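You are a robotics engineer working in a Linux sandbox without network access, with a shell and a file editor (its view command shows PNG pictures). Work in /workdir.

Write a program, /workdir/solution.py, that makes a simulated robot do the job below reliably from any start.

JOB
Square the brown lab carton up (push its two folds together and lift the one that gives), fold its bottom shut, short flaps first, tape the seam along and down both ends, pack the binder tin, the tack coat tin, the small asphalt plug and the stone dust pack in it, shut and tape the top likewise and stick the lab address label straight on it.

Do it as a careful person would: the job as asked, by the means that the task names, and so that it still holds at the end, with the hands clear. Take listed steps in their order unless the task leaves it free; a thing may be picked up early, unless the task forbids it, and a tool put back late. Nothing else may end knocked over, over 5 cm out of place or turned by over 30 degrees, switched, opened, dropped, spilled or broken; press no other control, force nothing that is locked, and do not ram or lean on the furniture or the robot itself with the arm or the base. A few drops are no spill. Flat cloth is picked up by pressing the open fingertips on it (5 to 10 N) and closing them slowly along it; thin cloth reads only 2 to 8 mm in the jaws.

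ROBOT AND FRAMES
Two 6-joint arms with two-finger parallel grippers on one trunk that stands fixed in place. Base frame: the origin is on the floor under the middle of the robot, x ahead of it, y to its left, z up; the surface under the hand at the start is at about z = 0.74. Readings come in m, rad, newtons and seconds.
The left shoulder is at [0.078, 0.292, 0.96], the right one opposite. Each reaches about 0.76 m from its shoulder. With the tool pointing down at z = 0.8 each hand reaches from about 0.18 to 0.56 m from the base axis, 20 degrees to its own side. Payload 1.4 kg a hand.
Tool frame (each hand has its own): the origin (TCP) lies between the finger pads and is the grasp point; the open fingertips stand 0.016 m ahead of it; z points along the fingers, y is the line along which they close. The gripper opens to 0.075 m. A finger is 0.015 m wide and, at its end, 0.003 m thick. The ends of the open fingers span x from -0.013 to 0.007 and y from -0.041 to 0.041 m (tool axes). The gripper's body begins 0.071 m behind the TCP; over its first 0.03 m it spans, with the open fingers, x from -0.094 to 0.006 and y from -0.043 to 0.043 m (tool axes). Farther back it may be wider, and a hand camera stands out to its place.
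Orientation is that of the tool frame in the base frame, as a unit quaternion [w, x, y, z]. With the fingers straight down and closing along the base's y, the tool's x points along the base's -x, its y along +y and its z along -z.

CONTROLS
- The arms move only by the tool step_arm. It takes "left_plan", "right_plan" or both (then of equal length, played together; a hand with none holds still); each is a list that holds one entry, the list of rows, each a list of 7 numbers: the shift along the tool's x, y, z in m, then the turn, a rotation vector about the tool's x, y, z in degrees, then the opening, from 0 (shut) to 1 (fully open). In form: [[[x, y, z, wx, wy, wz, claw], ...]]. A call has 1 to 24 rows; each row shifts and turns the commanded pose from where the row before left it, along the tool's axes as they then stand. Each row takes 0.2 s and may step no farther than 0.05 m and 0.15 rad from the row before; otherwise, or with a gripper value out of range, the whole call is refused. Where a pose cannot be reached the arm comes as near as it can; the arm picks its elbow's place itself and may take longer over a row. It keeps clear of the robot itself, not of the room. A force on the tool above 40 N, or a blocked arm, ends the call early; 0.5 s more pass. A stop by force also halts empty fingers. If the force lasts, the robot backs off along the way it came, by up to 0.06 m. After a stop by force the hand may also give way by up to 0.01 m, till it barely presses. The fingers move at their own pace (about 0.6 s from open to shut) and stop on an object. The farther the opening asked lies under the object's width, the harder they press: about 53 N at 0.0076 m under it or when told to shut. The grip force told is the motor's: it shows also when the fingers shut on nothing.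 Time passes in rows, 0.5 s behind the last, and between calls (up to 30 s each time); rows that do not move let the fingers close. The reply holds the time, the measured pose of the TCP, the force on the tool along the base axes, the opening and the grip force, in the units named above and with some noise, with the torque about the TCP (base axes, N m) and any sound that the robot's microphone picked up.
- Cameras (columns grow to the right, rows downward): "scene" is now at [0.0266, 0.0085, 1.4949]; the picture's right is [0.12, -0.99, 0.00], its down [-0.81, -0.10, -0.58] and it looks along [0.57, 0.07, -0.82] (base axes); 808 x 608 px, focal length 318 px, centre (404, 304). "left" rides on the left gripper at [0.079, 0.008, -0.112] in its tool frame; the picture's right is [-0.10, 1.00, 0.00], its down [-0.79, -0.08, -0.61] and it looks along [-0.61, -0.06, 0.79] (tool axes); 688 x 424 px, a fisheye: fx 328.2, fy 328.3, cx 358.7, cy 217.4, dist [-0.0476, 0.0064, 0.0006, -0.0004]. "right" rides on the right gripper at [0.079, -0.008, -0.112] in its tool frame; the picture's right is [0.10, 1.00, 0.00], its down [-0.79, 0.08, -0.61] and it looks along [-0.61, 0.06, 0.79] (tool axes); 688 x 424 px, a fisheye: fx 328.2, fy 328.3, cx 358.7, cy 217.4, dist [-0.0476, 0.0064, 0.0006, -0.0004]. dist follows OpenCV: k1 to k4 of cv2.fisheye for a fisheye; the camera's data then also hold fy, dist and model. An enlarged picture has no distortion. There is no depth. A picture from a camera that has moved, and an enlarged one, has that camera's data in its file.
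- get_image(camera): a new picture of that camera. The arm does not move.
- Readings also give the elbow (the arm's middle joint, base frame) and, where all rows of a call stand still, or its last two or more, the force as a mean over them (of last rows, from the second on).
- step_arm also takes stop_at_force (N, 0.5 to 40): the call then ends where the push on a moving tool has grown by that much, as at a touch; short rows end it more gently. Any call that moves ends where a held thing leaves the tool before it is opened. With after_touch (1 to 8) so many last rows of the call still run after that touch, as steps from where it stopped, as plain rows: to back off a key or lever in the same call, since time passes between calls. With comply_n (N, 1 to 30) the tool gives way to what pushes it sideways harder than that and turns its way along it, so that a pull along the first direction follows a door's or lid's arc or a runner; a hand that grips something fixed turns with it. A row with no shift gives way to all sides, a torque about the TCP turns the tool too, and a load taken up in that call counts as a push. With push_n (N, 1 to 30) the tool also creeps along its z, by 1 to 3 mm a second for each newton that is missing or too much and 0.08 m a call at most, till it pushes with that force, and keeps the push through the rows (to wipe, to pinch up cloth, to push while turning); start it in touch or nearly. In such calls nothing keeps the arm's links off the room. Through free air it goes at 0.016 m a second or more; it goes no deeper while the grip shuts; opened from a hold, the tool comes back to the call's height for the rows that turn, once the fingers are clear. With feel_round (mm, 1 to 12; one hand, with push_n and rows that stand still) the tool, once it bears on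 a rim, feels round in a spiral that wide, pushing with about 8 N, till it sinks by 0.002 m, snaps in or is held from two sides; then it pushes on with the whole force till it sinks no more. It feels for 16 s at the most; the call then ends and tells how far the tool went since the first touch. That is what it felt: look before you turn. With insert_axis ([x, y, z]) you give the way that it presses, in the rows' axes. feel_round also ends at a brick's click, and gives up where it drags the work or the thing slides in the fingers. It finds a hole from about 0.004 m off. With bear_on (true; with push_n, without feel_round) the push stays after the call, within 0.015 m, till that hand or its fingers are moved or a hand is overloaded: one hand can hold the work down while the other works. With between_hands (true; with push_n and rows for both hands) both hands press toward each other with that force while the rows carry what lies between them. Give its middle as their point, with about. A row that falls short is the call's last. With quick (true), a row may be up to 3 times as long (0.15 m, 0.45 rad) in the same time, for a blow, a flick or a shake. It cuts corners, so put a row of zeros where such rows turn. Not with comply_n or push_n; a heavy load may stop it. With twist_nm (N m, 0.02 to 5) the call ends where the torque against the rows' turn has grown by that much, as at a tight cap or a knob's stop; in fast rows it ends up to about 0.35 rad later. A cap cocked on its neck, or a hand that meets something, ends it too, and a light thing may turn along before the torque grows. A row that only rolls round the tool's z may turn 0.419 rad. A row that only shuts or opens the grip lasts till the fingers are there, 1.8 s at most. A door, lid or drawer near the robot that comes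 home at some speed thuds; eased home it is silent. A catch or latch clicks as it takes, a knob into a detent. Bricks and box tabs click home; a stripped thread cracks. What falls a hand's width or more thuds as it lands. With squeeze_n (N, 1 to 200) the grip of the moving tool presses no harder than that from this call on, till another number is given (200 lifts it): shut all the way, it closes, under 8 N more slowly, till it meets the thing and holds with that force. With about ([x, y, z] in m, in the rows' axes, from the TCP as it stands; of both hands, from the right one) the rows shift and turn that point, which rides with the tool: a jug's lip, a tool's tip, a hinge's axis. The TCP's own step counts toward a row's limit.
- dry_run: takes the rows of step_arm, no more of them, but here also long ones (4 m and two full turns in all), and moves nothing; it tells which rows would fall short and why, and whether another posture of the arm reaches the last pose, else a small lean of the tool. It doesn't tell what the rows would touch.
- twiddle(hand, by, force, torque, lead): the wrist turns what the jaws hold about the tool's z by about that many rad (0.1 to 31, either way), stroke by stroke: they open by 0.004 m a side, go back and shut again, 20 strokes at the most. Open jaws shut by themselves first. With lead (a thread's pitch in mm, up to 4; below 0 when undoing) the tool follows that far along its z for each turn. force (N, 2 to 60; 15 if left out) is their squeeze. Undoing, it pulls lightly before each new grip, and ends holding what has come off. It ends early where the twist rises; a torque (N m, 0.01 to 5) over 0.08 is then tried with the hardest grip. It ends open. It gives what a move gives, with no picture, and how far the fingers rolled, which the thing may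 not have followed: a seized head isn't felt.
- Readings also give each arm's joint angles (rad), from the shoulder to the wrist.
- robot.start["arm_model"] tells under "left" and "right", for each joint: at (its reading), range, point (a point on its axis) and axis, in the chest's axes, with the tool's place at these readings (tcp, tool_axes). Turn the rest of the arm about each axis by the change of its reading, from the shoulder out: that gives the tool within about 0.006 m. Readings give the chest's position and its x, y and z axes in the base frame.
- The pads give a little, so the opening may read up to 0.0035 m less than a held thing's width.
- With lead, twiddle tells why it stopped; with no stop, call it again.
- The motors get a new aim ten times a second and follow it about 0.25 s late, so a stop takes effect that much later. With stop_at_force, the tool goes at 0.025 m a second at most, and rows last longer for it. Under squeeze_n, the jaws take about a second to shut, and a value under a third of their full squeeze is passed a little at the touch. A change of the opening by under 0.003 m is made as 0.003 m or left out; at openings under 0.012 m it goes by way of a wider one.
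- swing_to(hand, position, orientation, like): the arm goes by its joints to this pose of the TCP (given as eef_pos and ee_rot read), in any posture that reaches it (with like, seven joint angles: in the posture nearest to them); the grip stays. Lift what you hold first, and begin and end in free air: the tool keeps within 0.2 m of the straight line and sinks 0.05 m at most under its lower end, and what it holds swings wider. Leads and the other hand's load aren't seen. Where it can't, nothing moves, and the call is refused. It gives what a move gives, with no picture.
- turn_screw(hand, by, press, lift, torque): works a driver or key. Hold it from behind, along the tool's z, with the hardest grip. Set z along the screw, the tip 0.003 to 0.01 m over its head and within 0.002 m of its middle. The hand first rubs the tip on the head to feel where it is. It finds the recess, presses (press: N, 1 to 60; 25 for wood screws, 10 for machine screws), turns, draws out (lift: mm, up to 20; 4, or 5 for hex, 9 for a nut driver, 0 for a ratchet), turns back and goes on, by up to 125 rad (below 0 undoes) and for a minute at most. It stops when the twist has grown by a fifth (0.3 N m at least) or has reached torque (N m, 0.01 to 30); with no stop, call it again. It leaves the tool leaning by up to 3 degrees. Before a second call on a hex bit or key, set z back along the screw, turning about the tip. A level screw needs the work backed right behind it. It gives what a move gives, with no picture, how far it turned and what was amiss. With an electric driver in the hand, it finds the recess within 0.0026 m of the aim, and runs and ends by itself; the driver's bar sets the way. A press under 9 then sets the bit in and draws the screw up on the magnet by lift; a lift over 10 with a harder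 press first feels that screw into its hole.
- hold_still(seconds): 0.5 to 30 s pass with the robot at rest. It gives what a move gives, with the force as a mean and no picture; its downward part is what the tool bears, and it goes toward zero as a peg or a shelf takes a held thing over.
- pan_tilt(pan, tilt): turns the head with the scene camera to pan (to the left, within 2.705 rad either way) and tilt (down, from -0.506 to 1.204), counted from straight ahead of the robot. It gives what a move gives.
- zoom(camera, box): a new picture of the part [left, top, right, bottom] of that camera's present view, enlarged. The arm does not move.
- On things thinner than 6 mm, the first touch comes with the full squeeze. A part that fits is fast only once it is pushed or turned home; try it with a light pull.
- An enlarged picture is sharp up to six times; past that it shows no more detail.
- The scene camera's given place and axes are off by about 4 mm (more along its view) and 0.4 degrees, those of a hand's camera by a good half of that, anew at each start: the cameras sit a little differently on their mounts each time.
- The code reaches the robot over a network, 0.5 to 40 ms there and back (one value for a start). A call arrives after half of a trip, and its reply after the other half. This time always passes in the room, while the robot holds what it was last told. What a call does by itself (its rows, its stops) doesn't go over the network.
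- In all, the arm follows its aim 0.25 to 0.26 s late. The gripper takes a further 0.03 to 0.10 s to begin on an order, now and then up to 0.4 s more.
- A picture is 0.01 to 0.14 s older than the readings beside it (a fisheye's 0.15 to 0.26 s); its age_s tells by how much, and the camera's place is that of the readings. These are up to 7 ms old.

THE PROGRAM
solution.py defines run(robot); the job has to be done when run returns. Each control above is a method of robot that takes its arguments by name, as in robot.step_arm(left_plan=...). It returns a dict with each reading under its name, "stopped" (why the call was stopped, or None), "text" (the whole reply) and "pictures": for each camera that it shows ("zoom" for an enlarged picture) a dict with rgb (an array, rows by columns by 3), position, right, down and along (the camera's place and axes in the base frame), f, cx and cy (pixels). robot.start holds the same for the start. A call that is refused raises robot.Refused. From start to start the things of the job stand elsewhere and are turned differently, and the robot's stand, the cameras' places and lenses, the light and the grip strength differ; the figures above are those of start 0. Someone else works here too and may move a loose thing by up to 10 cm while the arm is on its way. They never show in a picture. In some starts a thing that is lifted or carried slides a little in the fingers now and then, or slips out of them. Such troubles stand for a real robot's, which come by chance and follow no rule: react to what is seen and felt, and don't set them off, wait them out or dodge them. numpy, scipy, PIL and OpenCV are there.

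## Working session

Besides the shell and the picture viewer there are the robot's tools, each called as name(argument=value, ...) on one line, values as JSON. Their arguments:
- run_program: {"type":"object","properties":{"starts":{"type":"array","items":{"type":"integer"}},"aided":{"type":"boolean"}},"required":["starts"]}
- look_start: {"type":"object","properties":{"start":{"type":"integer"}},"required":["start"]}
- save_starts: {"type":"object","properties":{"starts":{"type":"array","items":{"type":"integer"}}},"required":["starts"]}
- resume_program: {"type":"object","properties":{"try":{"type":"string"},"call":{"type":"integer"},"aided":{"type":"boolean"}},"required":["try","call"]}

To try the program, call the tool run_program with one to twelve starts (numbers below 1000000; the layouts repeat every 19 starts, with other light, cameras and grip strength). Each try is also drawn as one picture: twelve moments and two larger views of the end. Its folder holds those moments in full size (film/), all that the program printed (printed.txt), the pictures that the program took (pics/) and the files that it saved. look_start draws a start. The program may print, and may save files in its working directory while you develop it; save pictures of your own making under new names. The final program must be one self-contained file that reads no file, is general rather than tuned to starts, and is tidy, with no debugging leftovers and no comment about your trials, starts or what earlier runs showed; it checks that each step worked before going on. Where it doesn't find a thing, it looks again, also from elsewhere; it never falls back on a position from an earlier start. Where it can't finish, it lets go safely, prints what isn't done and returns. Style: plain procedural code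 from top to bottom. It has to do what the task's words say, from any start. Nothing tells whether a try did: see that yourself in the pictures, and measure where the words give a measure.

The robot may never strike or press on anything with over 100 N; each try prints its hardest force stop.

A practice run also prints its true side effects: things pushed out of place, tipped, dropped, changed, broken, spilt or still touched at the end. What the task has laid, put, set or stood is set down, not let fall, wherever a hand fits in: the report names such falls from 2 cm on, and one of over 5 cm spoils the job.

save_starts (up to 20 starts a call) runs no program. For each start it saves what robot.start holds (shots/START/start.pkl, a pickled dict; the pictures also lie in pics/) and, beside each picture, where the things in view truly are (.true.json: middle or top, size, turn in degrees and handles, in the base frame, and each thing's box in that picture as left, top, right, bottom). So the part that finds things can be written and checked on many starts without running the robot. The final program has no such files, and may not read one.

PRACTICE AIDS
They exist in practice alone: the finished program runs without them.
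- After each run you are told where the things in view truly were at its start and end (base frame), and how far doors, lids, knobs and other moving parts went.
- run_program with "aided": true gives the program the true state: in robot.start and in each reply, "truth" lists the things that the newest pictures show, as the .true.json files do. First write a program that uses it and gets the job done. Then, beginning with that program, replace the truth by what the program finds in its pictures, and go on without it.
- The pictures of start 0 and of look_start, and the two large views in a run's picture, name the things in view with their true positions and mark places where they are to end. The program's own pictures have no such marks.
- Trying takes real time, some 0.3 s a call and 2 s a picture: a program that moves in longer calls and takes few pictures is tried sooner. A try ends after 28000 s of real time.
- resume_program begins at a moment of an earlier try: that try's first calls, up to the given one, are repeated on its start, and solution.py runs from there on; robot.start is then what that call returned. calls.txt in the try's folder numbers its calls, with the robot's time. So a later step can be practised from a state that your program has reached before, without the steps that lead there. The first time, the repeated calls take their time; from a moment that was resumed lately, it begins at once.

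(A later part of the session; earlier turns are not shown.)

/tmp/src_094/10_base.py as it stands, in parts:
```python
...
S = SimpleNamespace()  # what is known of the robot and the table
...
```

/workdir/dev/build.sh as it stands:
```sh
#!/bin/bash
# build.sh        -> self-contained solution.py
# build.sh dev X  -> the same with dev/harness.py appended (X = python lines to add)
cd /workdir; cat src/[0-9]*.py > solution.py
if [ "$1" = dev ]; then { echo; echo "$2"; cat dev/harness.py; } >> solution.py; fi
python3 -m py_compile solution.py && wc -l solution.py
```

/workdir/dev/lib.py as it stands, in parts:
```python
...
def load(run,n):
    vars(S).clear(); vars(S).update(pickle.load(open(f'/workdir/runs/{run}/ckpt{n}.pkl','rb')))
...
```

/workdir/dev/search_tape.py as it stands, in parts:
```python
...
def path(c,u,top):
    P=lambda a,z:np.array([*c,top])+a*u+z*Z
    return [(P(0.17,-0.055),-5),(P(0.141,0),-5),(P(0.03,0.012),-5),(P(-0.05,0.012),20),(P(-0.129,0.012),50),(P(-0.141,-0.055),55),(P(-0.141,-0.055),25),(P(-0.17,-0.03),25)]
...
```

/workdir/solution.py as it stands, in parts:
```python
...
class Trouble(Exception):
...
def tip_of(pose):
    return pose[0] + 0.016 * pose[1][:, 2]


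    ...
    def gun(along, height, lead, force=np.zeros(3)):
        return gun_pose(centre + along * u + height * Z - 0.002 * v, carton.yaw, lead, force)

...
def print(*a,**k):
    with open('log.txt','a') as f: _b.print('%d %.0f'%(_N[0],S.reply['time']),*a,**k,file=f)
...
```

```bash
cd /workdir; for s in $(seq 202 213); do echo "=== $s"; grep -v "^[0-9]* [0-9]*   \|== \|solved\|None" runs/094_start$s/log.txt | cut -c1-170 | head -14;  grep '!!' runs/094_start$s/log.txt | cut -c1-220 | head -5; done
```

```text
=== 202
324 588 tape_seam: the seam is not taped all along
393 734 tape_seam: the seam is not taped all along
471 899 tape_seam: the seam is not taped all along
549 1065 tape_seam: the seam is not taped all along
627 1230 tape_seam: the seam is not taped all along
711 1399 tape_seam: the seam is not taped all along
779 1542 tape_seam: the seam is not taped all along
848 1686 tape_seam: the seam is not taped all along
848 1686 FAILED tape its bottom
=== 203
432 753 pack: no free way was found for the arm
=== 204
=== 205
=== 206
=== 207
345 632 pack: the binder tin is no longer where it was
=== 208
=== 209
156 204 keep_in_reach: the small asphalt plug is out of reach
579 1010 pack: the small asphalt plug is out of reach
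605 1052 pack: the move was stopped: stopped in row 24 (right hand): the force on the tool passed its limit at 40 N (the readings are from after the stop); the commanded 
651 1132 pack: the small asphalt plug is out of reach
694 1206 pack: the small asphalt plug is out of reach
737 1279 pack: the small asphalt plug is out of reach
781 1353 pack: the small asphalt plug is out of reach
824 1427 pack: the small asphalt plug is out of reach
867 1501 pack: the small asphalt plug is out of reach
867 1501 FAILED pack the small asphalt plug
602 1050   !! stopped stopped in row 24 (right hand): the force on the tool passed its limit at 40 N (the readings are from after the stop); the commanded pose is now the measured one
604 1052   !! at [('move_item', 2016), ('drag_item', 2004), ('move', 581)] ('left', array([0.203, 0.524, 1.034]), [0.6, 0.1, -0.8]) ('right', array([ 0.75 , -0.31 ,  0.739]), [0.6, 1.1, 0.1])
=== 210
347 622 pack: the binder tin is no longer where it was
=== 211
754 1359 return_gun: the move was stopped: stopped in row 8 (right hand): the held thing left the tool; the commanded pose is now the measured one
754 1359 withdraw: the gun slipped out of the fingers
751 1358   !! stopped stopped in row 8 (right hand): the held thing left the tool; the commanded pose is now the measured one
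753 1359   !! at [('move_gun', 1407), ('lift', 1277), ('move', 581)] ('left', array([0.205, 0.525, 1.034]), [-0.4, 0.8, 0.6]) ('right', array([ 0.393, -0.604,  0.817]), [-2.3, 1.8, -1.7])
=== 212
416 718 pack: the move was stopped: stopped in row 7 (left hand): the held thing left the tool; the commanded pose is now the measured one
416 718 withdraw: the stone dust pack slipped out of the fingers
413 716   !! stopped stopped in row 7 (left hand): the held thing left the tool; the commanded pose is now the measured one
415 718   !! at [('take_item', 1977), ('lift', 1277), ('move', 581)] ('left', array([0.528, 0.355, 0.794]), [3.7, 1.3, -1.2]) ('right', array([ 0.203, -0.526,  1.035]), [-0.5, -0.7, -0.9])
=== 213
301 540 tape_seam: the seam is not taped all along
328 572 tape_seam: the move was stopped: stopped in row 5 (right hand): the held thing left the tool; the commanded pose is now the measured one
331 580 withdraw: the gun slipped out of the fingers
402 721 tape_seam: the seam is not taped all along
475 863 tape_seam: the seam is not taped all along
557 1025 tape_seam: the seam is not taped all along
624 1163 tape_seam: the seam is not taped all along
703 1324 tape_seam: the seam is not taped all along
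775 1466 tape_seam: the seam is not taped all along
775 1466 FAILED tape its bottom
325 570   !! stopped stopped in row 5 (right hand): the held thing left the tool; the commanded pose is now the measured one
327 572   !! at [('attempt', 2235), ('tape_seam', 1904), ('travel', 629)] ('left', array([ 0.402, -0.07 ,  0.932]), [-1.3, 1.2, -0.5]) ('right', array([ 0.358, -0.659,  0.858]), [3.1, -3.0, -1.4])
```

```bash
cd /workdir; grep -n "GUN_" src/10_base.py src/20_shapes.py | head -20
```

```text
src/20_shapes.py:12:GUN_Z = 0.769
src/20_shapes.py:13:GUN_HUB = np.array([0.036, 0.009, 0.0])
src/20_shapes.py:14:GUN_RING = 0.0372
src/20_shapes.py:15:GUN_ROLLER = np.array([0.142, -0.0505, 0.0])
src/20_shapes.py:64:GUN = [part(GUN_HUB, np.eye(3), (0.054, 0.054, 0.026), True),
src/20_shapes.py:66:       part(GUN_ROLLER, np.eye(3), (0.013, 0.013, 0.026), True),
src/20_shapes.py:101:        return placed(GUN, level(thing.at, GUN_Z), R)
```

```bash
cd /workdir; python3 dev/rec.py 094_start202 281 291 right | cut -c1-260; echo; python3 dev/rec.py 094_start213 259 269 right | cut -c1-260; cat dev/rec.py
```

```text
282 r tape_seam/roll/move 12 tip 425 -335 1058 | p-aim 3 -26 12 | q -15 -62 261 -52 23 10 | dq -3 2 2 8 -7 -11 | F 2 -7 -3 w22 right joints allow a turn about the tool's z of: [1.92, -2.094]
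283 r tape_seam/roll/move 24 tip 424 -319 1142 | p-aim 1 0 6 | q -14 -65 229 -21 16 4 | dq 0 2 3 10 0 1 | F 1 0 -5 w22 right joints allow a turn about the tool's z of: [1.92, -1.92] heard: rip, rip
284 r tape_seam/roll/move 3 tip 426 -305 1142 | p-aim 2 0 4 | q -2 -65 228 -18 0 1 | dq 0 2 3 9 1 1 | F 1 -1 -5 w22 right joints allow a turn about the tool's z of: [1.92, -1.92]
286 r tape_seam/roll/move 19 tip 421 -304 1123 | p-aim 17 0 76 | q 0 -62 237 1 -3 -4 | dq 0 -2 -3 -8 0 4 | F -3 -2 1 w22 right joints allow a turn about the tool's z of: [2.094, -1.92]
287 r tape_seam/roll/move 15 tip 423 -216 1124 | p-aim 19 1 83 | q 45 -52 234 1 -47 2 | dq -1 -3 -3 -13 -2 2 | F -1 -2 4 w22 right joints allow a turn about the tool's z of: [2.094, -2.094] heard: snap
291 r tape_seam/roll/move 24 tip 426 -46 1127 | p-aim -1 -39 42 | q 104 11 189 -31 -105 -48 | dq -5 -12 7 2 1 6 | F -4 -5 1 w22 right joints allow a turn about the tool's z of: [2.443, -1.571] heard: rip, rip

260 r tape_seam/roll/move 12 tip 431 -336 1053 | p-aim 5 -25 12 | q -15 -56 259 -51 23 16 | dq -3 2 2 7 -7 -10 | F 5 -9 -2 w22 right joints allow a turn about the tool's z of: [1.745, -2.094]
261 r tape_seam/roll/move 24 tip 429 -322 1137 | p-aim 1 -1 5 | q -15 -60 227 -19 16 9 | dq 0 2 3 9 0 1 | F -1 -1 -10 w22 right joints allow a turn about the tool's z of: [1.92, -2.094] heard: rip, rip
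262 r tape_seam/roll/move 3 tip 430 -309 1138 | p-aim 1 -1 4 | q -3 -61 226 -16 1 6 | dq -1 2 3 10 1 1 | F -1 -2 -10 w22 right joints allow a turn about the tool's z of: [1.92, -2.094]
264 r tape_seam/roll/move 19 tip 426 -307 1121 | p-aim 17 -1 76 | q -1 -58 235 4 -2 2 | dq -1 -2 -3 -9 1 4 | F -2 0 5 w22 right joints allow a turn about the tool's z of: [2.094, -2.094]
265 r tape_seam/roll/move 15 tip 428 -220 1122 | p-aim 22 0 84 | q 43 -49 232 4 -44 7 | dq -1 -3 -3 -14 -1 2 | F 0 -2 4 w22 right joints allow a turn about the tool's z of: [1.92, -2.094] heard: snap
269 r tape_seam/roll/move 24 tip 430 -46 1123 | p-aim 2 -36 40 | q 103 11 188 -26 -105 -41 | dq -5 -10 5 1 1 3 | F -1 -4 3 w22 right joints allow a turn about the tool's z of: [2.269, -1.745] heard: rip, rip
"""rec.py RUN from to hand: commanded against read pose, call by call"""
import sys; exec(open('/workdir/dev/lib.py').read())
def records(run):
    f=open(glob.glob('/workdir/runs/%s*'%run)[0]+'/rec.pkl','rb')
    while True:
        try: yield pickle.load(f)
        except EOFError: return
if __name__=='__main__':
  for r in records(sys.argv[1]):
    if int(sys.argv[2])<=r['n']<=int(sys.argv[3]):
        for h in sys.argv[4:] or r['rows']:
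            if h not in r['rows'] and r['control']=='step_arm': continue
            i=lambda v,k=1000:' '.join('%d'%round(a*k) for a in v)
            print(r['n'],h[0],'/'.join(a for a,_ in r['where'][-3:]),r['rows'].get(h,r['control']),'tip',i(tip_of(r['pose'][h])),'| p-aim',i(r['pose'][h][0]-r['aim'][h][0]),'| q',i(inverse(h,r['sent'][h]),100),'| dq',i(inverse(h,r['read'][h])-inverse(h,r['sent'][h]),100),'| F',i(r['force'][h],1),'w%.0f'%(r['width'][h]*1000),' '.join(r['text'])[:100])
```

```bash
cd /workdir; cat > /tmp/cmp.py <<'E'
import sys; sys.path.insert(0,'/workdir/dev')
exec(open('/workdir/dev/lib.py').read())
def records(run):
    f=open(glob.glob('/workdir/runs/%s*'%run)[0]+'/rec.pkl','rb')
    while True:
        try: yield pickle.load(f)
        except EOFError: return
src=open('/workdir/solution.py').read().split('\n')
for s in range(202,214):
    run='094_start%d'%s; out=[]
    for r in records(run):
        w=[l for n,l in r['where'] if n=='tape_seam']
        if w and 'gun(halfway' in src[w[0]-1] and r['control']=='step_arm':
            p,R=r['pose']['right']; pa,Ra=r['aim']['right']
            print(s,r['n'],'tip',(tip_of(r['pose']['right'])*1000).round(),'tool z',R[:,2].round(2),'y',R[:,1].round(2),'F',r['force']['right'],[t for t in r['text'] if 'heard' in t])
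E
python3 /tmp/cmp.py; sed -n 55,75p src/20_shapes.py; sed -n '/^def regauge_gun/,/^def /p' src/60_handling.py;  sed -n '/^def taping_grasp/,/^def /p' src/*.py; sed -n '/^def pushing/,/^def /p' src/*.py
```

```text
202 287 tip [ 423. -216. 1124.] tool z [ 0.99 -0.03 -0.11] y [0.03 1.   0.06] F [-0.6, -2.1, 3.6] ['heard: snap']
202 356 tip [ 422. -218. 1122.] tool z [ 0.99 -0.01 -0.11] y [0.02 1.   0.06] F [-1.4, -3.8, 2.2] ['heard: snap, rip']
202 434 tip [ 429. -217. 1122.] tool z [ 0.99 -0.01 -0.11] y [0.02 1.   0.06] F [-0.5, -1.4, 4.4] ['heard: snap']
202 512 tip [ 429. -216. 1122.] tool z [ 0.99 -0.01 -0.11] y [0.02 1.   0.06] F [-1.4, -2.9, 4.4] ['heard: snap']
202 590 tip [ 428. -218. 1122.] tool z [ 0.99 -0.01 -0.11] y [0.01 1.   0.06] F [-0.3, -3.3, 6.2] ['heard: snap']
202 673 tip [ 426. -216. 1122.] tool z [ 0.99 -0.01 -0.12] y [0.01 1.   0.06] F [-0.1, -1.0, 5.2] ['heard: snap']
202 742 tip [ 422. -215. 1122.] tool z [ 0.99 -0.01 -0.11] y [0.02 1.   0.06] F [-0.4, -1.8, 4.0] ['heard: snap']
202 811 tip [ 419. -215. 1123.] tool z [ 0.99 -0.01 -0.11] y [0.02 1.   0.06] F [0.6, -2.3, 3.5] ['heard: snap']
203 287 tip [ 434. -220. 1123.] tool z [ 0.99 -0.04 -0.12] y [0.04 1.   0.05] F [-0.7, -2.6, 2.4] ['heard: rip, rip']
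203 650 tip [ 431. -220. 1040.] tool z [ 0.99 -0.02 -0.13] y [0.02 1.   0.04] F [-1.5, -2.4, 2.9] ['heard: rip, rip, rip']
204 286 tip [ 434. -221. 1123.] tool z [ 0.99 -0.01 -0.11] y [0.02 1.   0.05] F [-0.5, -1.8, 4.0] ['heard: rip, rip']
204 642 tip [ 433. -219. 1039.] tool z [ 0.99 -0.02 -0.11] y [0.03 1.   0.05] F [0.2, -3.0, 3.3] ['heard: rip, rip']
205 250 tip [ 424. -215. 1126.] tool z [ 1.   -0.01 -0.09] y [0.01 1.   0.09] F [-0.1, -1.9, 2.9] ['heard: rip, rip, rip']
205 620 tip [ 422. -213. 1042.] tool z [ 1.   -0.02 -0.09] y [0.03 1.   0.09] F [0.1, -2.5, 4.9] ['heard: rip, rip, rip']
206 266 tip [ 429. -223. 1122.] tool z [ 0.99 -0.04 -0.12] y [0.04 1.   0.05] F [0.2, -1.4, 5.1] ['heard: rip, rip, rip']
206 610 tip [ 426. -222. 1037.] tool z [ 0.99 -0.02 -0.13] y [0.03 1.   0.06] F [-0.7, -2.1, 4.0] ['heard: rip, rip']
207 268 tip [ 433. -222. 1126.] tool z [ 0.99 -0.03 -0.11] y [0.04 1.   0.05] F [-2.8, -3.3, 0.7] ['heard: rip, rip']
207 607 tip [ 430. -221. 1044.] tool z [ 0.99 -0.03 -0.12] y [0.04 1.   0.05] F [0.1, -1.6, 5.0] ['heard: rip, rip']
208 283 tip [ 431. -219. 1126.] tool z [ 0.99 -0.04 -0.1 ] y [0.05 1.   0.05] F [0.0, -3.5, 2.7] ['heard: rip, rip']
208 648 tip [ 432. -218. 1042.] tool z [ 0.99 -0.02 -0.11] y [0.03 1.   0.05] F [1.8, -1.4, 5.0] ['heard: rip, rip']
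209 314 tip [ 432. -218. 1121.] tool z [ 0.99 -0.01 -0.11] y [0.02 1.   0.06] F [-0.1, -2.0, 3.4] ['heard: rip, rip']
210 270 tip [ 428. -221. 1126.] tool z [ 0.99 -0.04 -0.1 ] y [0.04 1.   0.06] F [2.4, -2.1, 7.3] ['heard: rip, rip']
210 647 tip [ 427. -223. 1042.] tool z [ 0.99 -0.05 -0.11] y [0.06 1.   0.06] F [-1.2, -2.8, 6.4] ['heard: rip, rip']
211 298 tip [ 426. -221. 1121.] tool z [ 0.99 -0.01 -0.11] y [0.02 1.   0.06] F [-2.2, -3.4, 3.5] ['heard: rip, rip']
211 644 tip [ 424. -213. 1037.] tool z [ 0.99 -0.01 -0.11] y [0.02 1.   0.07] F [-2.6, -4.8, 3.4] ['heard: rip, rip']
212 268 tip [ 430. -217. 1122.] tool z [ 0.99 -0.   -0.1 ] y [0.01 1.   0.05] F [-0.8, -2.1, 3.0] ['heard: rip, rip']
212 653 tip [ 428. -221. 1039.] tool z [ 0.99 -0.05 -0.11] y [0.05 1.   0.05] F [1.5, -2.3, 4.8] ['heard: rip, rip']
213 265 tip [ 428. -220. 1122.] tool z [ 0.99 -0.01 -0.12] y [0.02 1.   0.06] F [-0.3, -2.3, 3.9] ['heard: snap']
213 366 tip [ 427. -223. 1121.] tool z [ 0.99 -0.   -0.11] y [0.01 1.   0.06] F [-2.1, -3.6, 3.8] ['heard: snap']
213 437 tip [ 420. -229. 1122.] tool z [ 0.99 -0.01 -0.12] y [0.02 1.   0.06] F [-0.4, -2.3, 5.0] ['heard: snap']
213 521 tip [ 427. -221. 1121.] tool z [ 0.99  0.   -0.17] y [0.01 1.   0.06] F [-1.7, -1.9, 3.2] ['heard: snap']
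213 588 tip [ 421. -227. 1128.] tool z [ 0.99 -0.   -0.12] y [0.01 1.   0.06] F [-0.3, -3.5, 5.3] ['heard: snap']
213 667 tip [ 429. -222. 1121.] tool z [ 0.99 -0.   -0.11] y [0.01 1.   0.06] F [-1.3, -2.4, 4.2] ['heard: snap']
213 739 tip [ 427. -226. 1119.] tool z [ 0.99  0.   -0.12] y [0.   1.   0.06] F [-0.4, -1.7, 3.4] ['heard: snap']
    for a in parts:
        if a.round:
            points.append(np.vstack([corners(a), a.centre + a.R[:, 2] * a.half[2], a.centre - a.R[:, 2] * a.half[2]]))
        else:
            grid = np.array(list(product(*(np.linspace(-1, 1, int(2 * h / spacing) + 2) for h in a.half))))
            points.append(a.centre + (grid[np.abs(grid).max(1) == 1] * a.half) @ a.R.T)
    return np.vstack(points)


GUN = [part(GUN_HUB, np.eye(3), (0.054, 0.054, 0.026), True),
       part((-0.092, -0.018, 0), np.eye(3), (0.063, 0.011, 0.016)),
       part(GUN_ROLLER, np.eye(3), (0.013, 0.013, 0.026), True),
       part((0.108, -0.022, 0), rot(Z, -40), (0.032, 0.01, 0.026)),
       part((-0.03, 0, -0.028), np.eye(3), (0.025, 0.033, 0.001))]


def carton_parts(centre, R, fold=90.0, upper=(0, 0, 0, 0), lower=(0, 0, 0, 0)):
    """Walls and flaps. R holds u, the way across and the way up the tube; the flaps' angles are
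    those of the left, right, near and far one, 0 when open and 90 when shut."""
    slant = toward(fold)
    walls = ((-LONG / 2 * X, slant, SHORT, 1), (LONG / 2 * X, slant, SHORT, -1),
def regauge_gun(on_table=False):
    """The gun may slide and swivel in the fingers; the dark ring on its roll tells the hand's camera how it lies
    in them. While it is still flat on the table, its depth in the fingers is fitted in place of the swivel."""
    load, picture, (p, R) = S.held["right"], photo("right"), pose("right")
    if on_table:
        load.grasp = load.grasp[0], load.grasp[1] @ turned(rotvec(load.grasp[1].T @ R) * Y)
    spokes, radii = np.array([toward(angle) for angle in range(110, 251, 4)]), np.arange(0.02, 0.052, 0.0001)
    red = cv2.GaussianBlur(picture.rgb[..., 0].astype(np.float32), (0, 0), 0.8)

    def grasp(n):
        turn = load.grasp[1] @ rot(Y, 0 if on_table else n[2] / 0.0016)
        return load.grasp[0] + turn @ [n[0], n[1], n[2] * on_table], turn

    def ring(n):
        turn, flat = R @ grasp(n)[1].T, rot(Z, load.thing.yaw)
        return p + turn @ (level(load.thing.at, GUN_Z) + flat @ (GUN_HUB + 0.026 * Z) - grasp(n)[0]), turn @ flat

    def misses(n):
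        centre, face = ring(n)
        return np.linalg.norm(meet(picture, sights, centre, face[:, 2]) - centre, axis=1) - GUN_RING

    numbers = np.zeros(3)
    for _ in range(2):
        centre, face = ring(numbers)
        points = centre + (radii[:, None] * spokes[:, None]) @ face.T
        values = sample(picture, red, points)
        dips = np.minimum(values[:, :-50], values[:, 50:]) / (values[:, 25:-25] + 10)
        sights = (points[np.arange(len(spokes)), 25 + dips.argmax(1)] - picture.position)[dips.max(1) > 1.3]
        fit = len(sights) > 15 and least_squares(misses, numbers, loss="soft_l1", f_scale=0.0002, x_scale=0.001)
        if not fit or np.median(np.abs(fit.fun)) > 0.0005:
            raise Trouble("the gun does not lie right in the fingers")
        numbers = fit.x
    load.grasp = grasp(numbers)


def take_gun(grasp):
def taping_grasp(gun):
    """By the handle, with the camera toward the roller."""
    return level(gun.at, GUN_Z) + rot(Z, gun.yaw) @ TAPING_GRIP, tool(gun.yaw - 180)


def regauge_gun(on_table=False):
def pushing(hand, pose, force, point=None):
    """The aim that makes the soft arm, resting at a pose, push with a force at a point (the fingertips).
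    An aim too far off would count as a blocked arm, which limits the force."""
    point = tip_of(pose) if point is None else point
    q = inverse(hand, eased(hand, pose))
    bend = levers(hand, q, point) @ force * (1 / STIFFNESS + GIVE)
    return forward(hand, q + bend * 0.1 / max(0.1, np.linalg.norm(bend @ levers(hand, q, pose[0]))))


def tip_of(pose):
```

```bash
cd /workdir; grep -n "^244\|^243" runs/094_start202/calls.txt; python3 -c "
import pickle
for s,k in((202,12),(213,12),(209,8)): print(pickle.load(open('/workdir/runs/094_start%d/ckpt%d.pkl'%(s,k),'rb'))['calls'])"
```

```text
243:243 415.2 s hold_still
244:244 418.6 s step_arm
244
221
158
```

```bash
cd /workdir; cat > dev/one.py <<'E'
def attempt(step,*arguments):
    S.failures=0
    try: step(*arguments); return True
    except Trouble as t: print(step.__name__,t); return False
E
dev/build.sh dev "LAST=12; TRACE=('tape_seam',); FINE={'tape_seam':4}; RESUME=('094_start202',12)
$(cat dev/one.py)"
```

```text
2420 solution.py
```

resume_program(try="094_start202", call=244, aided=true)

```text
start 202: the program ran to its end; ended at 634 s after 253 calls; force stops 0; side effects: none; picture: runs/095_start202/film.png
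truly, at the start (base frame, m): binder tin middle [0.532, 0.199, 0.758], turned -29.0 degrees; brown lab carton inside top [0.237, 0.151, 0.828], turned -84.0 degrees; tack coat tin middle [0.542, -0.246, 0.758], turned -83.0 degrees; small asphalt plug middle [0.532, 0.101, 0.759], turned -101.0 degrees; stone dust pack middle [0.634, 0.309, 0.757], turned -11.0 degrees; lab address label middle [0.377, 0.385, 0.815], turned -95.0 degrees; brown lab carton back wall middle [0.3, -0.013, 0.752], turned to 178.0 degrees (shut 90.0, open 0.0); brown lab carton back bottom flap middle [0.206, -0.023, 0.752], turned to 0.0 degrees (shut 90.0, open 0.0); brown lab carton back top flap middle [0.393, -0.004, 0.752], turned to 0.0 degrees (shut 90.0, open 0.0); brown lab carton left wall middle [0.277, 0.195, 0.749], turned to 2.0 degrees (shut 90.0, open 0.0); brown lab carton left top flap middle [0.367, 0.205, 0.749], turned to 0.0 degrees (shut 90.0, open 0.0); label feeder middle [0.403, 0.383, 0.777], turned -95.0 degrees; brown lab carton left bottom flap middle [0.188, 0.186, 0.749], turned to 0.0 degrees (shut 90.0, open 0.0); brown lab carton front bottom flap middle [0.188, 0.146, 0.742], turned to 0.0 degrees (shut 90.0, open 0.0); brown lab carton front top flap middle [0.375, 0.165, 0.742], turned to 0.0 degrees (shut 90.0, open 0.0); red tape gun middle [0.314, -0.261, 0.769], turned 8.0 degrees
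truly, at the end (base frame, m): brown lab carton middle [0.32, -0.149, 0.876], turned -89.0 degrees; binder tin middle [0.532, 0.199, 0.758], turned -29.0 degrees; brown lab carton inside top [0.407, -0.148, 0.921], turned -89.0 degrees; tack coat tin middle [0.561, -0.371, 0.758], turned -98.0 degrees; small asphalt plug middle [0.532, 0.101, 0.759], turned -101.0 degrees; stone dust pack middle [0.634, 0.309, 0.757], turned -11.0 degrees; lab address label middle [0.377, 0.385, 0.815], turned -95.0 degrees; red tape gun middle [0.247, -0.595, 0.769], turned 21.0 degrees; brown lab carton right wall middle [0.409, -0.276, 0.876], turned to 88.9 degrees (shut 90.0, open 0.0); label feeder middle [0.403, 0.383, 0.777], turned -95.0 degrees; brown lab carton right bottom flap middle [0.409, -0.233, 0.923], turned to 89.9 degrees (shut 90.0, open 0.0); brown lab carton right top flap middle [0.409, -0.276, 0.787], turned to 0.0 degrees (shut 90.0, open 0.0); brown lab carton front bottom flap middle [0.363, -0.149, 0.927], turned to 90.2 degrees (shut 90.0, open 0.0)
truly, parts that move: brown lab carton back wall turns from 90 (shut) to 0 (open) degrees: 178 at the start, 45 to 178 on the way, 91.1 at the end; brown lab carton back bottom flap turns from 90 (shut) to 0 (open) degrees: 0 at the start, 0 to 90.3 on the way, 90.1 at the end; brown lab carton back top flap turns from 90 (shut) to 0 (open) degrees: 0 at the start, -0.3 to 4.2 on the way, 0.6 at the end; brown lab carton left wall turns from 90 (shut) to 0 (open) degrees: 2 at the start, 2 to 135 on the way, 88.9 at the end; brown lab carton left top flap turns from 90 (shut) to 0 (open) degrees: 0 at the start, 0 to 1.9 on the way, 1 at the end; brown lab carton left bottom flap turns from 90 (shut) to 0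 (open) degrees: 0 at the start, 0 to 148 on the way, 89.9 at the end; brown lab carton front bottom flap turns from 90 (shut) to 0 (open) degrees: 0 at the start, 0 to 90.3 on the way, 90.2 at the end; brown lab carton front top flap turns from 90 (shut) to 0 (open) degrees: 0 at the start, -2 to 2 on the way, 0.6 at the end
FAILED tape its bottom
```

```bash
cd /workdir; grep "tape_s\|regauge\|carton on" runs/095_start202/log.txt | sed 's/tape_s //; s/w 0.02. //; s/top .*,[-0-9]* //' | cut -c1-210 | head -56
```

```text
251 425   carton on flaps [ 0.39 -0.12] -87.9 fold 90.0 share 0.93 wall - bot -,88,-,53 top -,-,-,-
254 433     1862  l tip [0.383 0.019 0.871] off [-1.  1.  1.] F [-6.  4.  0.] w 0.075 r tip [ 0.395 -0.259  0.868] off [ 0. -1. -2.] F [ 2. -1. -1.] w 0.075 | [ 0.392 -0.123  0.876] -86.0 wall 89 bot 90,88,53,5
256 434     1862  l tip [0.385 0.009 0.875] off [  1.  13. -10.] F [-2.  5. -0.] w 0.075 r tip [ 0.394 -0.251  0.87 ] off [ 2. -8. -6.] F [ 2. -4. -1.] w 0.075 | [ 0.393 -0.121  0.876] -86.0 wall 88 bot 90,89,5
258 436     1862  l tip [0.385 0.008 0.876] off [  2.  33. -27.] F [4. 7. 1.] w 0.075 r tip [ 0.394 -0.25   0.87 ] off [  6. -19. -12.] F [  1. -10.  -1.] w 0.075 | [ 0.393 -0.121  0.877] -86.0 wall 88 bot 90,8
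260 437     1862  l tip [ 0.405 -0.015  0.889] off [  5.  35. -27.] F [-6. 13.  0.] w 0.075 r tip [ 0.405 -0.272  0.882] off [  5. -20. -12.] F [  1. -11.  -3.] w 0.075 | [ 0.409 -0.143  0.89 ] -88.0 wall 89 bo
262 438     1862  l tip [ 0.412 -0.023  0.89 ] off [  7.  35. -26.] F [-8. 14. -2.] w 0.075 r tip [ 0.41  -0.28   0.882] off [  6. -21. -12.] F [-2. -6. -1.] w 0.075 | [ 0.415 -0.151  0.89 ] -89.0 wall 89 bot 9
264 439     1862  l tip [ 0.412 -0.023  0.882] off [  8.  35. -22.] F [ 1. 10.  1.] w 0.075 r tip [ 0.41  -0.28   0.872] off [  5. -21. -10.] F [-2. -7.  0.] w 0.075 | [ 0.415 -0.151  0.881] -89.0 wall 89 bot 9
266 441     1862  l tip [ 0.411 -0.021  0.877] off [ 3. 15. -8.] F [1. 4. 0.] w 0.075 r tip [ 0.409 -0.281  0.871] off [ 1. -9. -5.] F [-4. -2.  0.] w 0.075 | [ 0.414 -0.151  0.878] -89.0 wall 89 bot 90,88,53,5
268 442     1862  l tip [ 0.41  -0.011  0.869] off [ 0. -2. -1.] F [ 4. -2. -1.] w 0.075 r tip [ 0.411 -0.29   0.872] off [1. 1. 2.] F [-4.  3.  1.] w 0.075 | [ 0.414 -0.151  0.876] -89.0 wall 89 bot 89,88,53,5
270 444     1862  l tip [0.413 0.013 0.869] off [ 3. -0. -2.] F [ 2. -2.  0.] w 0.075 r tip [ 0.412 -0.312  0.873] off [2. 1. 2.] F [-2.  2.  0.] w 0.075 | [ 0.414 -0.151  0.876] -89.0 wall 89 bot 89,88,53,53 
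275 450   carton on flaps [ 0.411 -0.147] -92.2 fold 90.0 share 0.93 err [-3.8  4.1] -3.2 wall 89 bot -,88,-,53 top -,-,-,-
280 456     1863  r tip [ 0.193 -0.629  0.798] off [ 2. -1.  2.] F [0. 0. 1.] w 0.051 | [ 0.415 -0.151  0.876] -89.0 wall 89 bot -,88,-,- 
282 457     1863  r tip [ 0.19  -0.625  0.794] off [1. 2. 1.] F [ 0.  3. -0.] w 0.051 | [ 0.415 -0.151  0.876] -89.0 wall 89 bot -,-,-,- 
284 458     1863  r tip [ 0.19  -0.628  0.795] off [-0.  1. -1.] F [1. 1. 0.] w 0.051 | [ 0.415 -0.151  0.876] -89.0 wall 89 bot -,-,-,- 
286 459     1863  r tip [ 0.191 -0.631  0.775] off [ 0. -2.  2.] F [0. 0. 1.] w 0.051 | [ 0.415 -0.151  0.876] -89.0 wall 89 bot -,-,-,- 
288 461     1863  r tip [ 0.191 -0.631  0.757] off [ 0. -1.  2.] F [ 0. -1. -1.] w 0.051 | [ 0.415 -0.151  0.876] -89.0 wall 89 bot -,-,-,- 
290 461     1863  r tip [ 0.191 -0.628  0.756] off [-0. -1.  1.] F [-1.  0.  1.] w 0.051 | [ 0.415 -0.151  0.876] -89.0 wall 89 bot -,-,-,- 
292 463     1863  r tip [ 0.191 -0.627  0.755] off [ 0. -0.  0.] F [-0. -2. -0.] | [ 0.415 -0.151  0.876] -89.0 wall 89 bot -,-,-,- 
294 464   regauge [-2.1 -0.1 -2.8] -0.1 t0 
296 466     1865  r tip [ 0.19  -0.627  0.774] off [ 0.  1. -2.] F [ 0.  0. -5.] gun [ 0.243 -0.591  0.789] y21.0 t0 | [ 0.415 -0.151  0.876] -89.0 wall 89 bot -,-,-,- 
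298 467     1865  r tip [ 0.19  -0.627  0.797] off [ 1.  1. -2.] F [ 0.  0. -6.] gun [ 0.243 -0.591  0.812] y21.0 t0 | [ 0.415 -0.151  0.876] -89.0 wall 89 bot -,-,-,- 
301 474     1866  l tip [ 0.414 -0.077  0.972] off [ 0. -0. -2.] F [ 4. -3.  1.] w 0.075 | [ 0.414 -0.151  0.876] -88.6 wall 89 bot 89,88,53,53 
303 475     1866  l tip [ 0.412 -0.077  0.967] off [-1. -0.  1.] F [ 2. -1.  4.] w 0.075 | [ 0.414 -0.151  0.876] -89.0 wall 89 bot 89,88,53,56 
305 476     1866  l tip [ 0.41  -0.07   0.954] off [ 4. -6. 15.] F [-9.  6. -2.] w 0.075 | [ 0.414 -0.151  0.876] -89.0 wall 89 bot 89,89,62,63 
307 478     1866  l tip [ 0.407 -0.069  0.945] off [  9. -18.  33.] F [ 1. -1.  7.] w 0.075 | [ 0.414 -0.15   0.876] -89.0 wall 89 bot 89,89,73,69 
309 478     1866  l tip [ 0.406 -0.068  0.942] off [ 11. -20.  37.] F [ 5. -5.  9.] w 0.075 | [ 0.414 -0.15   0.876] -89.0 wall 89 bot 89,89,75,71 
311 480     1866  l tip [ 0.404 -0.067  0.928] off [ 17. -31.  50.] F [-0. -0.  9.] w 0.075 | [ 0.414 -0.15   0.876] -89.0 wall 89 bot 90,90,90,85 
313 481     1866  l tip [ 0.404 -0.067  0.927] off [ 19. -34.  56.] F [ 2. -2. 14.] w 0.075 | [ 0.414 -0.15   0.876] -89.0 wall 89 bot 90,90,90,86 
315 482     1866  l tip [ 0.406 -0.067  0.925] off [ 24. -37.  72.] F [ 1. -0. 15.] w 0.074 | [ 0.416 -0.15   0.876] -89.0 wall 89 bot 90,90,90,89 
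316 482   carton on flaps [ 0.41  -0.144] -90.3 fold 90.0 share 0.97 err [-6.5  6.1] -1.3 wall 89 bot 90,90,90,89 top 1,-,-,-1
319 492   regauge [ 7.1  2.9 -0.3] 2.6 t91 
321 493     1907  r tip [ 0.426 -0.354  1.055] off [ 1. -2.  5.] F [ 1. -2. -5.] gun [ 0.415 -0.369  1.006] y110.0 t88 | [ 0.416 -0.15   0.876] -89.1 wall 89 bot 90,90,90,89 
323 494     1907  r tip [ 0.427 -0.341  1.055] off [  3. -11.   7.] F [ 1. -3. -4.] gun [ 0.416 -0.356  1.006] y109.0 t88 | [ 0.416 -0.15   0.876] -89.1 wall 89 bot 90,90,90,89 
325 496     1907  r tip [ 0.427 -0.335  1.057] off [  5. -27.  12.] F [ 2. -7. -9.] gun [ 0.416 -0.352  1.008] y109.0 t88 | [ 0.416 -0.15   0.876] -89.1 wall 89 bot 90,90,90,89 
327 497     1908  r tip [ 0.426 -0.334  1.066] off [  3. -26.   6.] F [ 0. -4. -6.] gun [ 0.414 -0.351  1.017] y117.0 t88 | [ 0.416 -0.15   0.876] -89.1 wall 89 bot 90,90,90,89 rip
329 499     1908  r tip [ 0.426 -0.334  1.079] off [  3. -26.   3.] F [-1. -4. -7.] gun [ 0.415 -0.351  1.03 ] y117.0 t88 | [ 0.416 -0.15   0.876] -89.0 wall 89 bot 90,90,90,89 riprip
331 500     1908  r tip [ 0.427 -0.334  1.096] off [  4. -26.   4.] F [ 0. -5. -6.] gun [ 0.416 -0.351  1.047] y112.0 t88 | [ 0.416 -0.15   0.876] -89.0 wall 89 bot 90,90,90,89 ripriprip
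333 502     1908  r tip [ 0.427 -0.333  1.111] off [  4. -22.   5.] F [ 2. -4. -6.] gun [ 0.417 -0.35   1.063] y107.0 t89 | [ 0.416 -0.15   0.876] -89.0 wall 89 bot 90,90,90,89 ripriprip
335 503     1908  r tip [ 0.426 -0.316  1.126] off [ 1. -2.  5.] F [ -1.  -2. -10.] gun [ 0.416 -0.329  1.076] y101.0 t89 | [ 0.416 -0.15   0.876] -89.0 wall 89 bot 90,90,90,89 ripriprip
337 504     1908  r tip [ 0.425 -0.319  1.141] off [ 1. -1.  6.] F [-0. -1. -6.] gun [ 0.416 -0.332  1.092] y100.0 t89 | [ 0.416 -0.15   0.876] -89.0 wall 89 bot 90,90,90,89 ripriprip
339 506     1911  r tip [ 0.427 -0.306  1.14 ] off [ 2. -1.  3.] F [-0. -2. -2.] gun [ 0.417 -0.319  1.091] y108.0 t88 | [ 0.416 -0.15   0.876] -89.0 wall 89 bot 90,90,90,89 ripriprip
340 506   regauge [ 0.3 -0.3 -0. ] 0.1 t88 : ripheard: ripheard: rip
342 507     1913  r tip [ 0.424 -0.306  1.128] off [ 3. -2. 10.] F [5. 1. 1.] gun [ 0.411 -0.319  1.08 ] y133.0 t86 | [ 0.416 -0.15   0.876] -89.0 wall 89 bot 90,90,90,89 ripriprip
344 509     1913  r tip [ 0.423 -0.304  1.127] off [ 7. -1. 28.] F [ 0. -1. -3.] gun [ 0.41  -0.318  1.08 ] y134.0 t86 | [ 0.416 -0.15   0.876] -89.0 wall 89 bot 90,90,90,89 ripriprip
346 510     1913  r tip [ 0.422 -0.304  1.124] off [10. -1. 45.] F [ 2. -0.  4.] gun [ 0.409 -0.318  1.078] y136.0 t85 | [ 0.416 -0.15   0.876] -89.0 wall 89 bot 90,90,90,90 ripriprip
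348 511     1913  r tip [ 0.421 -0.303  1.123] off [14. -0. 62.] F [-1. -1.  3.] gun [ 0.409 -0.318  1.078] y136.0 t86 | [ 0.417 -0.15   0.876] -89.0 wall 89 bot 90,90,90,90 ripriprip
350 513     1913  r tip [ 0.421 -0.304  1.122] off [17. -1. 76.] F [ 0. -0.  5.] gun [ 0.409 -0.318  1.078] y135.0 t86 | [ 0.417 -0.15   0.876] -89.0 wall 89 bot 90,90,90,90 ripriprip
352 514     1914  r tip [ 0.423 -0.283  1.123] off [19. -3. 78.] F [-1. -2.  5.] gun [ 0.411 -0.299  1.079] y136.0 t86 | [ 0.418 -0.15   0.876] -89.0 wall 89 bot 90,90,90,90 ripriprip
354 516     1914  r tip [ 0.424 -0.26   1.123] off [21. -3. 80.] F [ 0. -2.  3.] gun [ 0.412 -0.275  1.079] y136.0 t86 | [ 0.418 -0.15   0.876] -89.0 wall 89 bot 90,90,90,90 ripriprip
356 517     1914  r tip [ 0.424 -0.234  1.123] off [21.  0. 82.] F [-2. -2.  4.] gun [ 0.412 -0.249  1.079] y137.0 t86 | [ 0.418 -0.15   0.876] -89.0 wall 89 bot 90,90,90,90 ripriprip
358 518     1914  r tip [ 0.424 -0.215  1.123] off [21.  2. 83.] F [ 1. -3.  6.] gun [ 0.411 -0.229  1.078] y129.0 t87 | [ 0.418 -0.15   0.876] -89.0 wall 89 bot 90,90,90,90 eard: ripripsnap
360 520     1916  l tip [ 0.409 -0.068  0.927] off [ 13. -18.  35.] F [ 5. -5. 10.] w 0.075 | [ 0.418 -0.15   0.876] -89.0 wall 89 bot 90,90,90,90 eard: ripripsnap
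362 521     1916  l tip [ 0.41  -0.071  0.932] off [ 0. -0.  1.] F [-12.   7.  -4.] w 0.075 | [ 0.418 -0.15   0.876] -89.0 wall 89 bot 90,90,90,90 eard: ripripsnap
364 522     1916  l tip [ 0.414 -0.054  0.964] off [ 0. -2. -2.] F [ 1. -2.  1.] w 0.075 | [ 0.418 -0.15   0.876] -89.0 wall 89 bot 90,90,90,90 eard: ripripsnap
366 524     1916  l tip [ 0.414 -0.028  0.986] off [ 1. -1. -5.] F [ 2. -2. -1.] w 0.075 | [ 0.418 -0.15   0.876] -88.9 wall 89 bot 90,90,90,90 eard: ripripsnap
368 527   regauge [-1.5 -1.4 -0. ] -0.6 t86  ripheard: ripheard: snap
```

```bash
cd /workdir; for d in runs/0[789]*; do n=$(grep -c "tape_s.* gun \[" $d/log.txt 2>/dev/null); [ "${n:-0}" -gt 5 ] && echo -n "$d:$n  "; done; echo; grep -n CANT /tmp/src_091/75* | head -3; ls /tmp/src_* -d
```

```text
runs/081_start47:20  runs/083_start104:20  runs/083_start109:19  runs/083_start96:19  runs/088_start145:22  runs/095_start202:70  
75:CANT = 2.5  # the loaded wrist rides higher than it is aimed, and the tape sticks only under a level roller
87:    R = rot(u, -CANT) @ axes(sin(lead) * u - cos(lead) * Z, toward(yaw + 90)) @ tool(load.thing.yaw - 180).T @ load.grasp[1]
/tmp/src_089
/tmp/src_091
/tmp/src_092
/tmp/src_094
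```

```bash
cd /workdir; for d in 081_start47 083_start104 083_start109 083_start96 088_start145; do echo "== $d"; grep "tape_s.* gun \[" runs/$d/log.txt | sed -E 's/.*tape_s ([0-9]+) .*tip \[([^]]*)\].*gun \[([^]]*)\] (y[-0-9.]+) (t[0-9.]+).* ([a-z: ,]*)$/\1 \2 | \3 \4 \5 \6/' | cut -c1-110 | sed -n 3,12p; done; grep -n "regauge" runs/08[89]*/log.txt runs/09[01]*/log.txt | grep -v None | awk '{print $1,$(NF-5),$(NF-4),$(NF-3),$(NF-2),$(NF-1),$NF}' | head -5
```

```text
== 081_start47
1736  0.413 -0.295  1.145 |  0.398 -0.303  1.093 y57.0 t95 rip
1737  0.413 -0.284  1.146 |  0.397 -0.294  1.091 y52.0 t94 rip
1738  0.41  -0.285  1.125 |  0.392 -0.294  1.078 y63.0 t93 riprip
1739  0.409 -0.189  1.127 |  0.392 -0.198  1.077 y62.0 t93 rip
1745 0.404 0.009 1.125 |  0.388 -0.032  1.087 y-82.0 t93 rip
1746 0.4   0.176 0.996 | 0.387 0.119 1.006 y-87.0 t91 riprip
1747 0.399 0.221 0.985 | 0.385 0.163 0.989 y-87.0 t92 ripriprip
1748 0.4   0.227 0.98  | 0.386 0.171 0.99  y-87.0 t91 ripriprip
1715  0.345 -0.627  0.793 |  0.375 -0.577  0.808 y35.0 t0 ripripsnap
1735  0.41  -0.306  1.063 |  0.392 -0.318  1.012 y52.0 t94 rip
== 083_start104
1745  0.418 -0.34   1.14  |  0.403 -0.351  1.089 y58.0 t95 riprip
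1746  0.419 -0.329  1.143 |  0.403 -0.341  1.093 y50.0 t94 riprip
1747  0.414 -0.329  1.123 |  0.398 -0.341  1.077 y66.0 t92 ripriprip
1748  0.417 -0.235  1.121 |  0.399 -0.247  1.077 y59.0 t93 rip
1754  0.422 -0.038  1.121 |  0.403 -0.078  1.087 y-84.0 t93 rip
1755 0.426 0.127 0.994 | 0.406 0.073 1.006 y-89.0 t91 riprip
1756 0.427 0.174 0.987 | 0.407 0.12  0.992 y-89.0 t92 ripriprip
1757 0.428 0.181 0.979 | 0.407 0.128 0.989 y-89.0 t91 ripriprip
1718  0.342 -0.632  0.798 |  0.378 -0.584  0.813 y35.0 t1 ripripsnap
1744  0.416 -0.351  1.064 |  0.4   -0.367  1.012 y51.0 t94 
== 083_start109
1745  0.416 -0.338  1.145 |  0.406 -0.349  1.094 y45.0 t97 
1746  0.417 -0.326  1.146 |  0.406 -0.34   1.095 y36.0 t97 
1747  0.414 -0.326  1.125 |  0.401 -0.339  1.078 y50.0 t94 rip
1748  0.416 -0.233  1.125 |  0.402 -0.247  1.079 y34.0 t95 rip
1754  0.42  -0.032  1.121 |  0.406 -0.075  1.087 y-80.0 t95 rip
1755 0.422 0.137 0.992 | 0.408 0.079 1.006 y-86.0 t91 rip
1756 0.422 0.182 0.982 | 0.408 0.123 0.991 y-86.0 t92 riprip
1757 0.423 0.189 0.977 | 0.409 0.13  0.991 y-86.0 t92 riprip
1760 0.422 0.185 0.958 | 0.407 0.126 0.97  y-86.0 t92 riprip
1761 0.419 0.167 0.949 | 0.402 0.113 0.964 y-87.0 t92 ripriprip
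== 083_start96
1745  0.411 -0.334  1.142 |  0.393 -0.342  1.094 y62.0 t94 rip
1746  0.411 -0.324  1.144 |  0.393 -0.333  1.096 y57.0 t93 rip
1747  0.409 -0.324  1.121 |  0.388 -0.333  1.077 y84.0 t90 riprip
1748  0.413 -0.231  1.122 |  0.392 -0.241  1.078 y69.0 t91 rip
1754  0.421 -0.034  1.119 |  0.401 -0.072  1.086 y-89.0 t92 rip
1755 0.429 0.132 0.993 | 0.41  0.082 1.005 y-92.0 t91 rip
1756 0.43  0.177 0.985 | 0.411 0.126 0.991 y-92.0 t92 riprip
1757 0.43  0.184 0.98  | 0.412 0.134 0.992 y-92.0 t91 riprip
1760 0.429 0.181 0.962 | 0.41  0.131 0.973 y-92.0 t91 riprip
1761 0.428 0.159 0.948 | 0.405 0.112 0.962 y-94.0 t92 ripriprip
== 088_start145
1809  0.422 -0.323  1.148 |  0.418 -0.334  1.101 y36.0 t101 
1810  0.424 -0.313  1.147 |  0.418 -0.326  1.101 y29.0 t100 
1811  0.419 -0.313  1.121 |  0.41  -0.327  1.078 y36.0 t96 rip
1812  0.422 -0.219  1.122 |  0.412 -0.234  1.079 y28.0 t97 riprip
1818  0.423 -0.018  1.118 |  0.414 -0.061  1.087 y-76.0 t97 ripripsnap
1819 0.426 0.15  0.995 | 0.415 0.095 1.01  y-83.0 t92 ripripsnap
1820 0.425 0.201 0.941 | 0.415 0.148 0.963 y-83.0 t91 ripripsnap
1821 0.426 0.209 0.937 | 0.416 0.158 0.964 y-83.0 t90 ripripsnap
1824 0.426 0.207 0.918 | 0.414 0.155 0.945 y-83.0 t90 ripripsnap
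1825 0.427 0.178 0.905 | 0.411 0.131 0.932 y-86.0 t90 ripsnaprip
runs/088_start145/log.txt:19:251 417 regauge [-0. 0. 0.57] 0.99
runs/088_start145/log.txt:29:265 [ 0.001 0. -0.57 ] 0.93
runs/088_start145/log.txt:48:309 regauge [0.001 0. 0.63 ] 0.91
runs/089_start152/log.txt:84:286 regauge [-0.4 -1. 1.2] -0.3 t0
runs/089_start152/log.txt:89:296 0.1 3. -0. ] 2.2 t91
```

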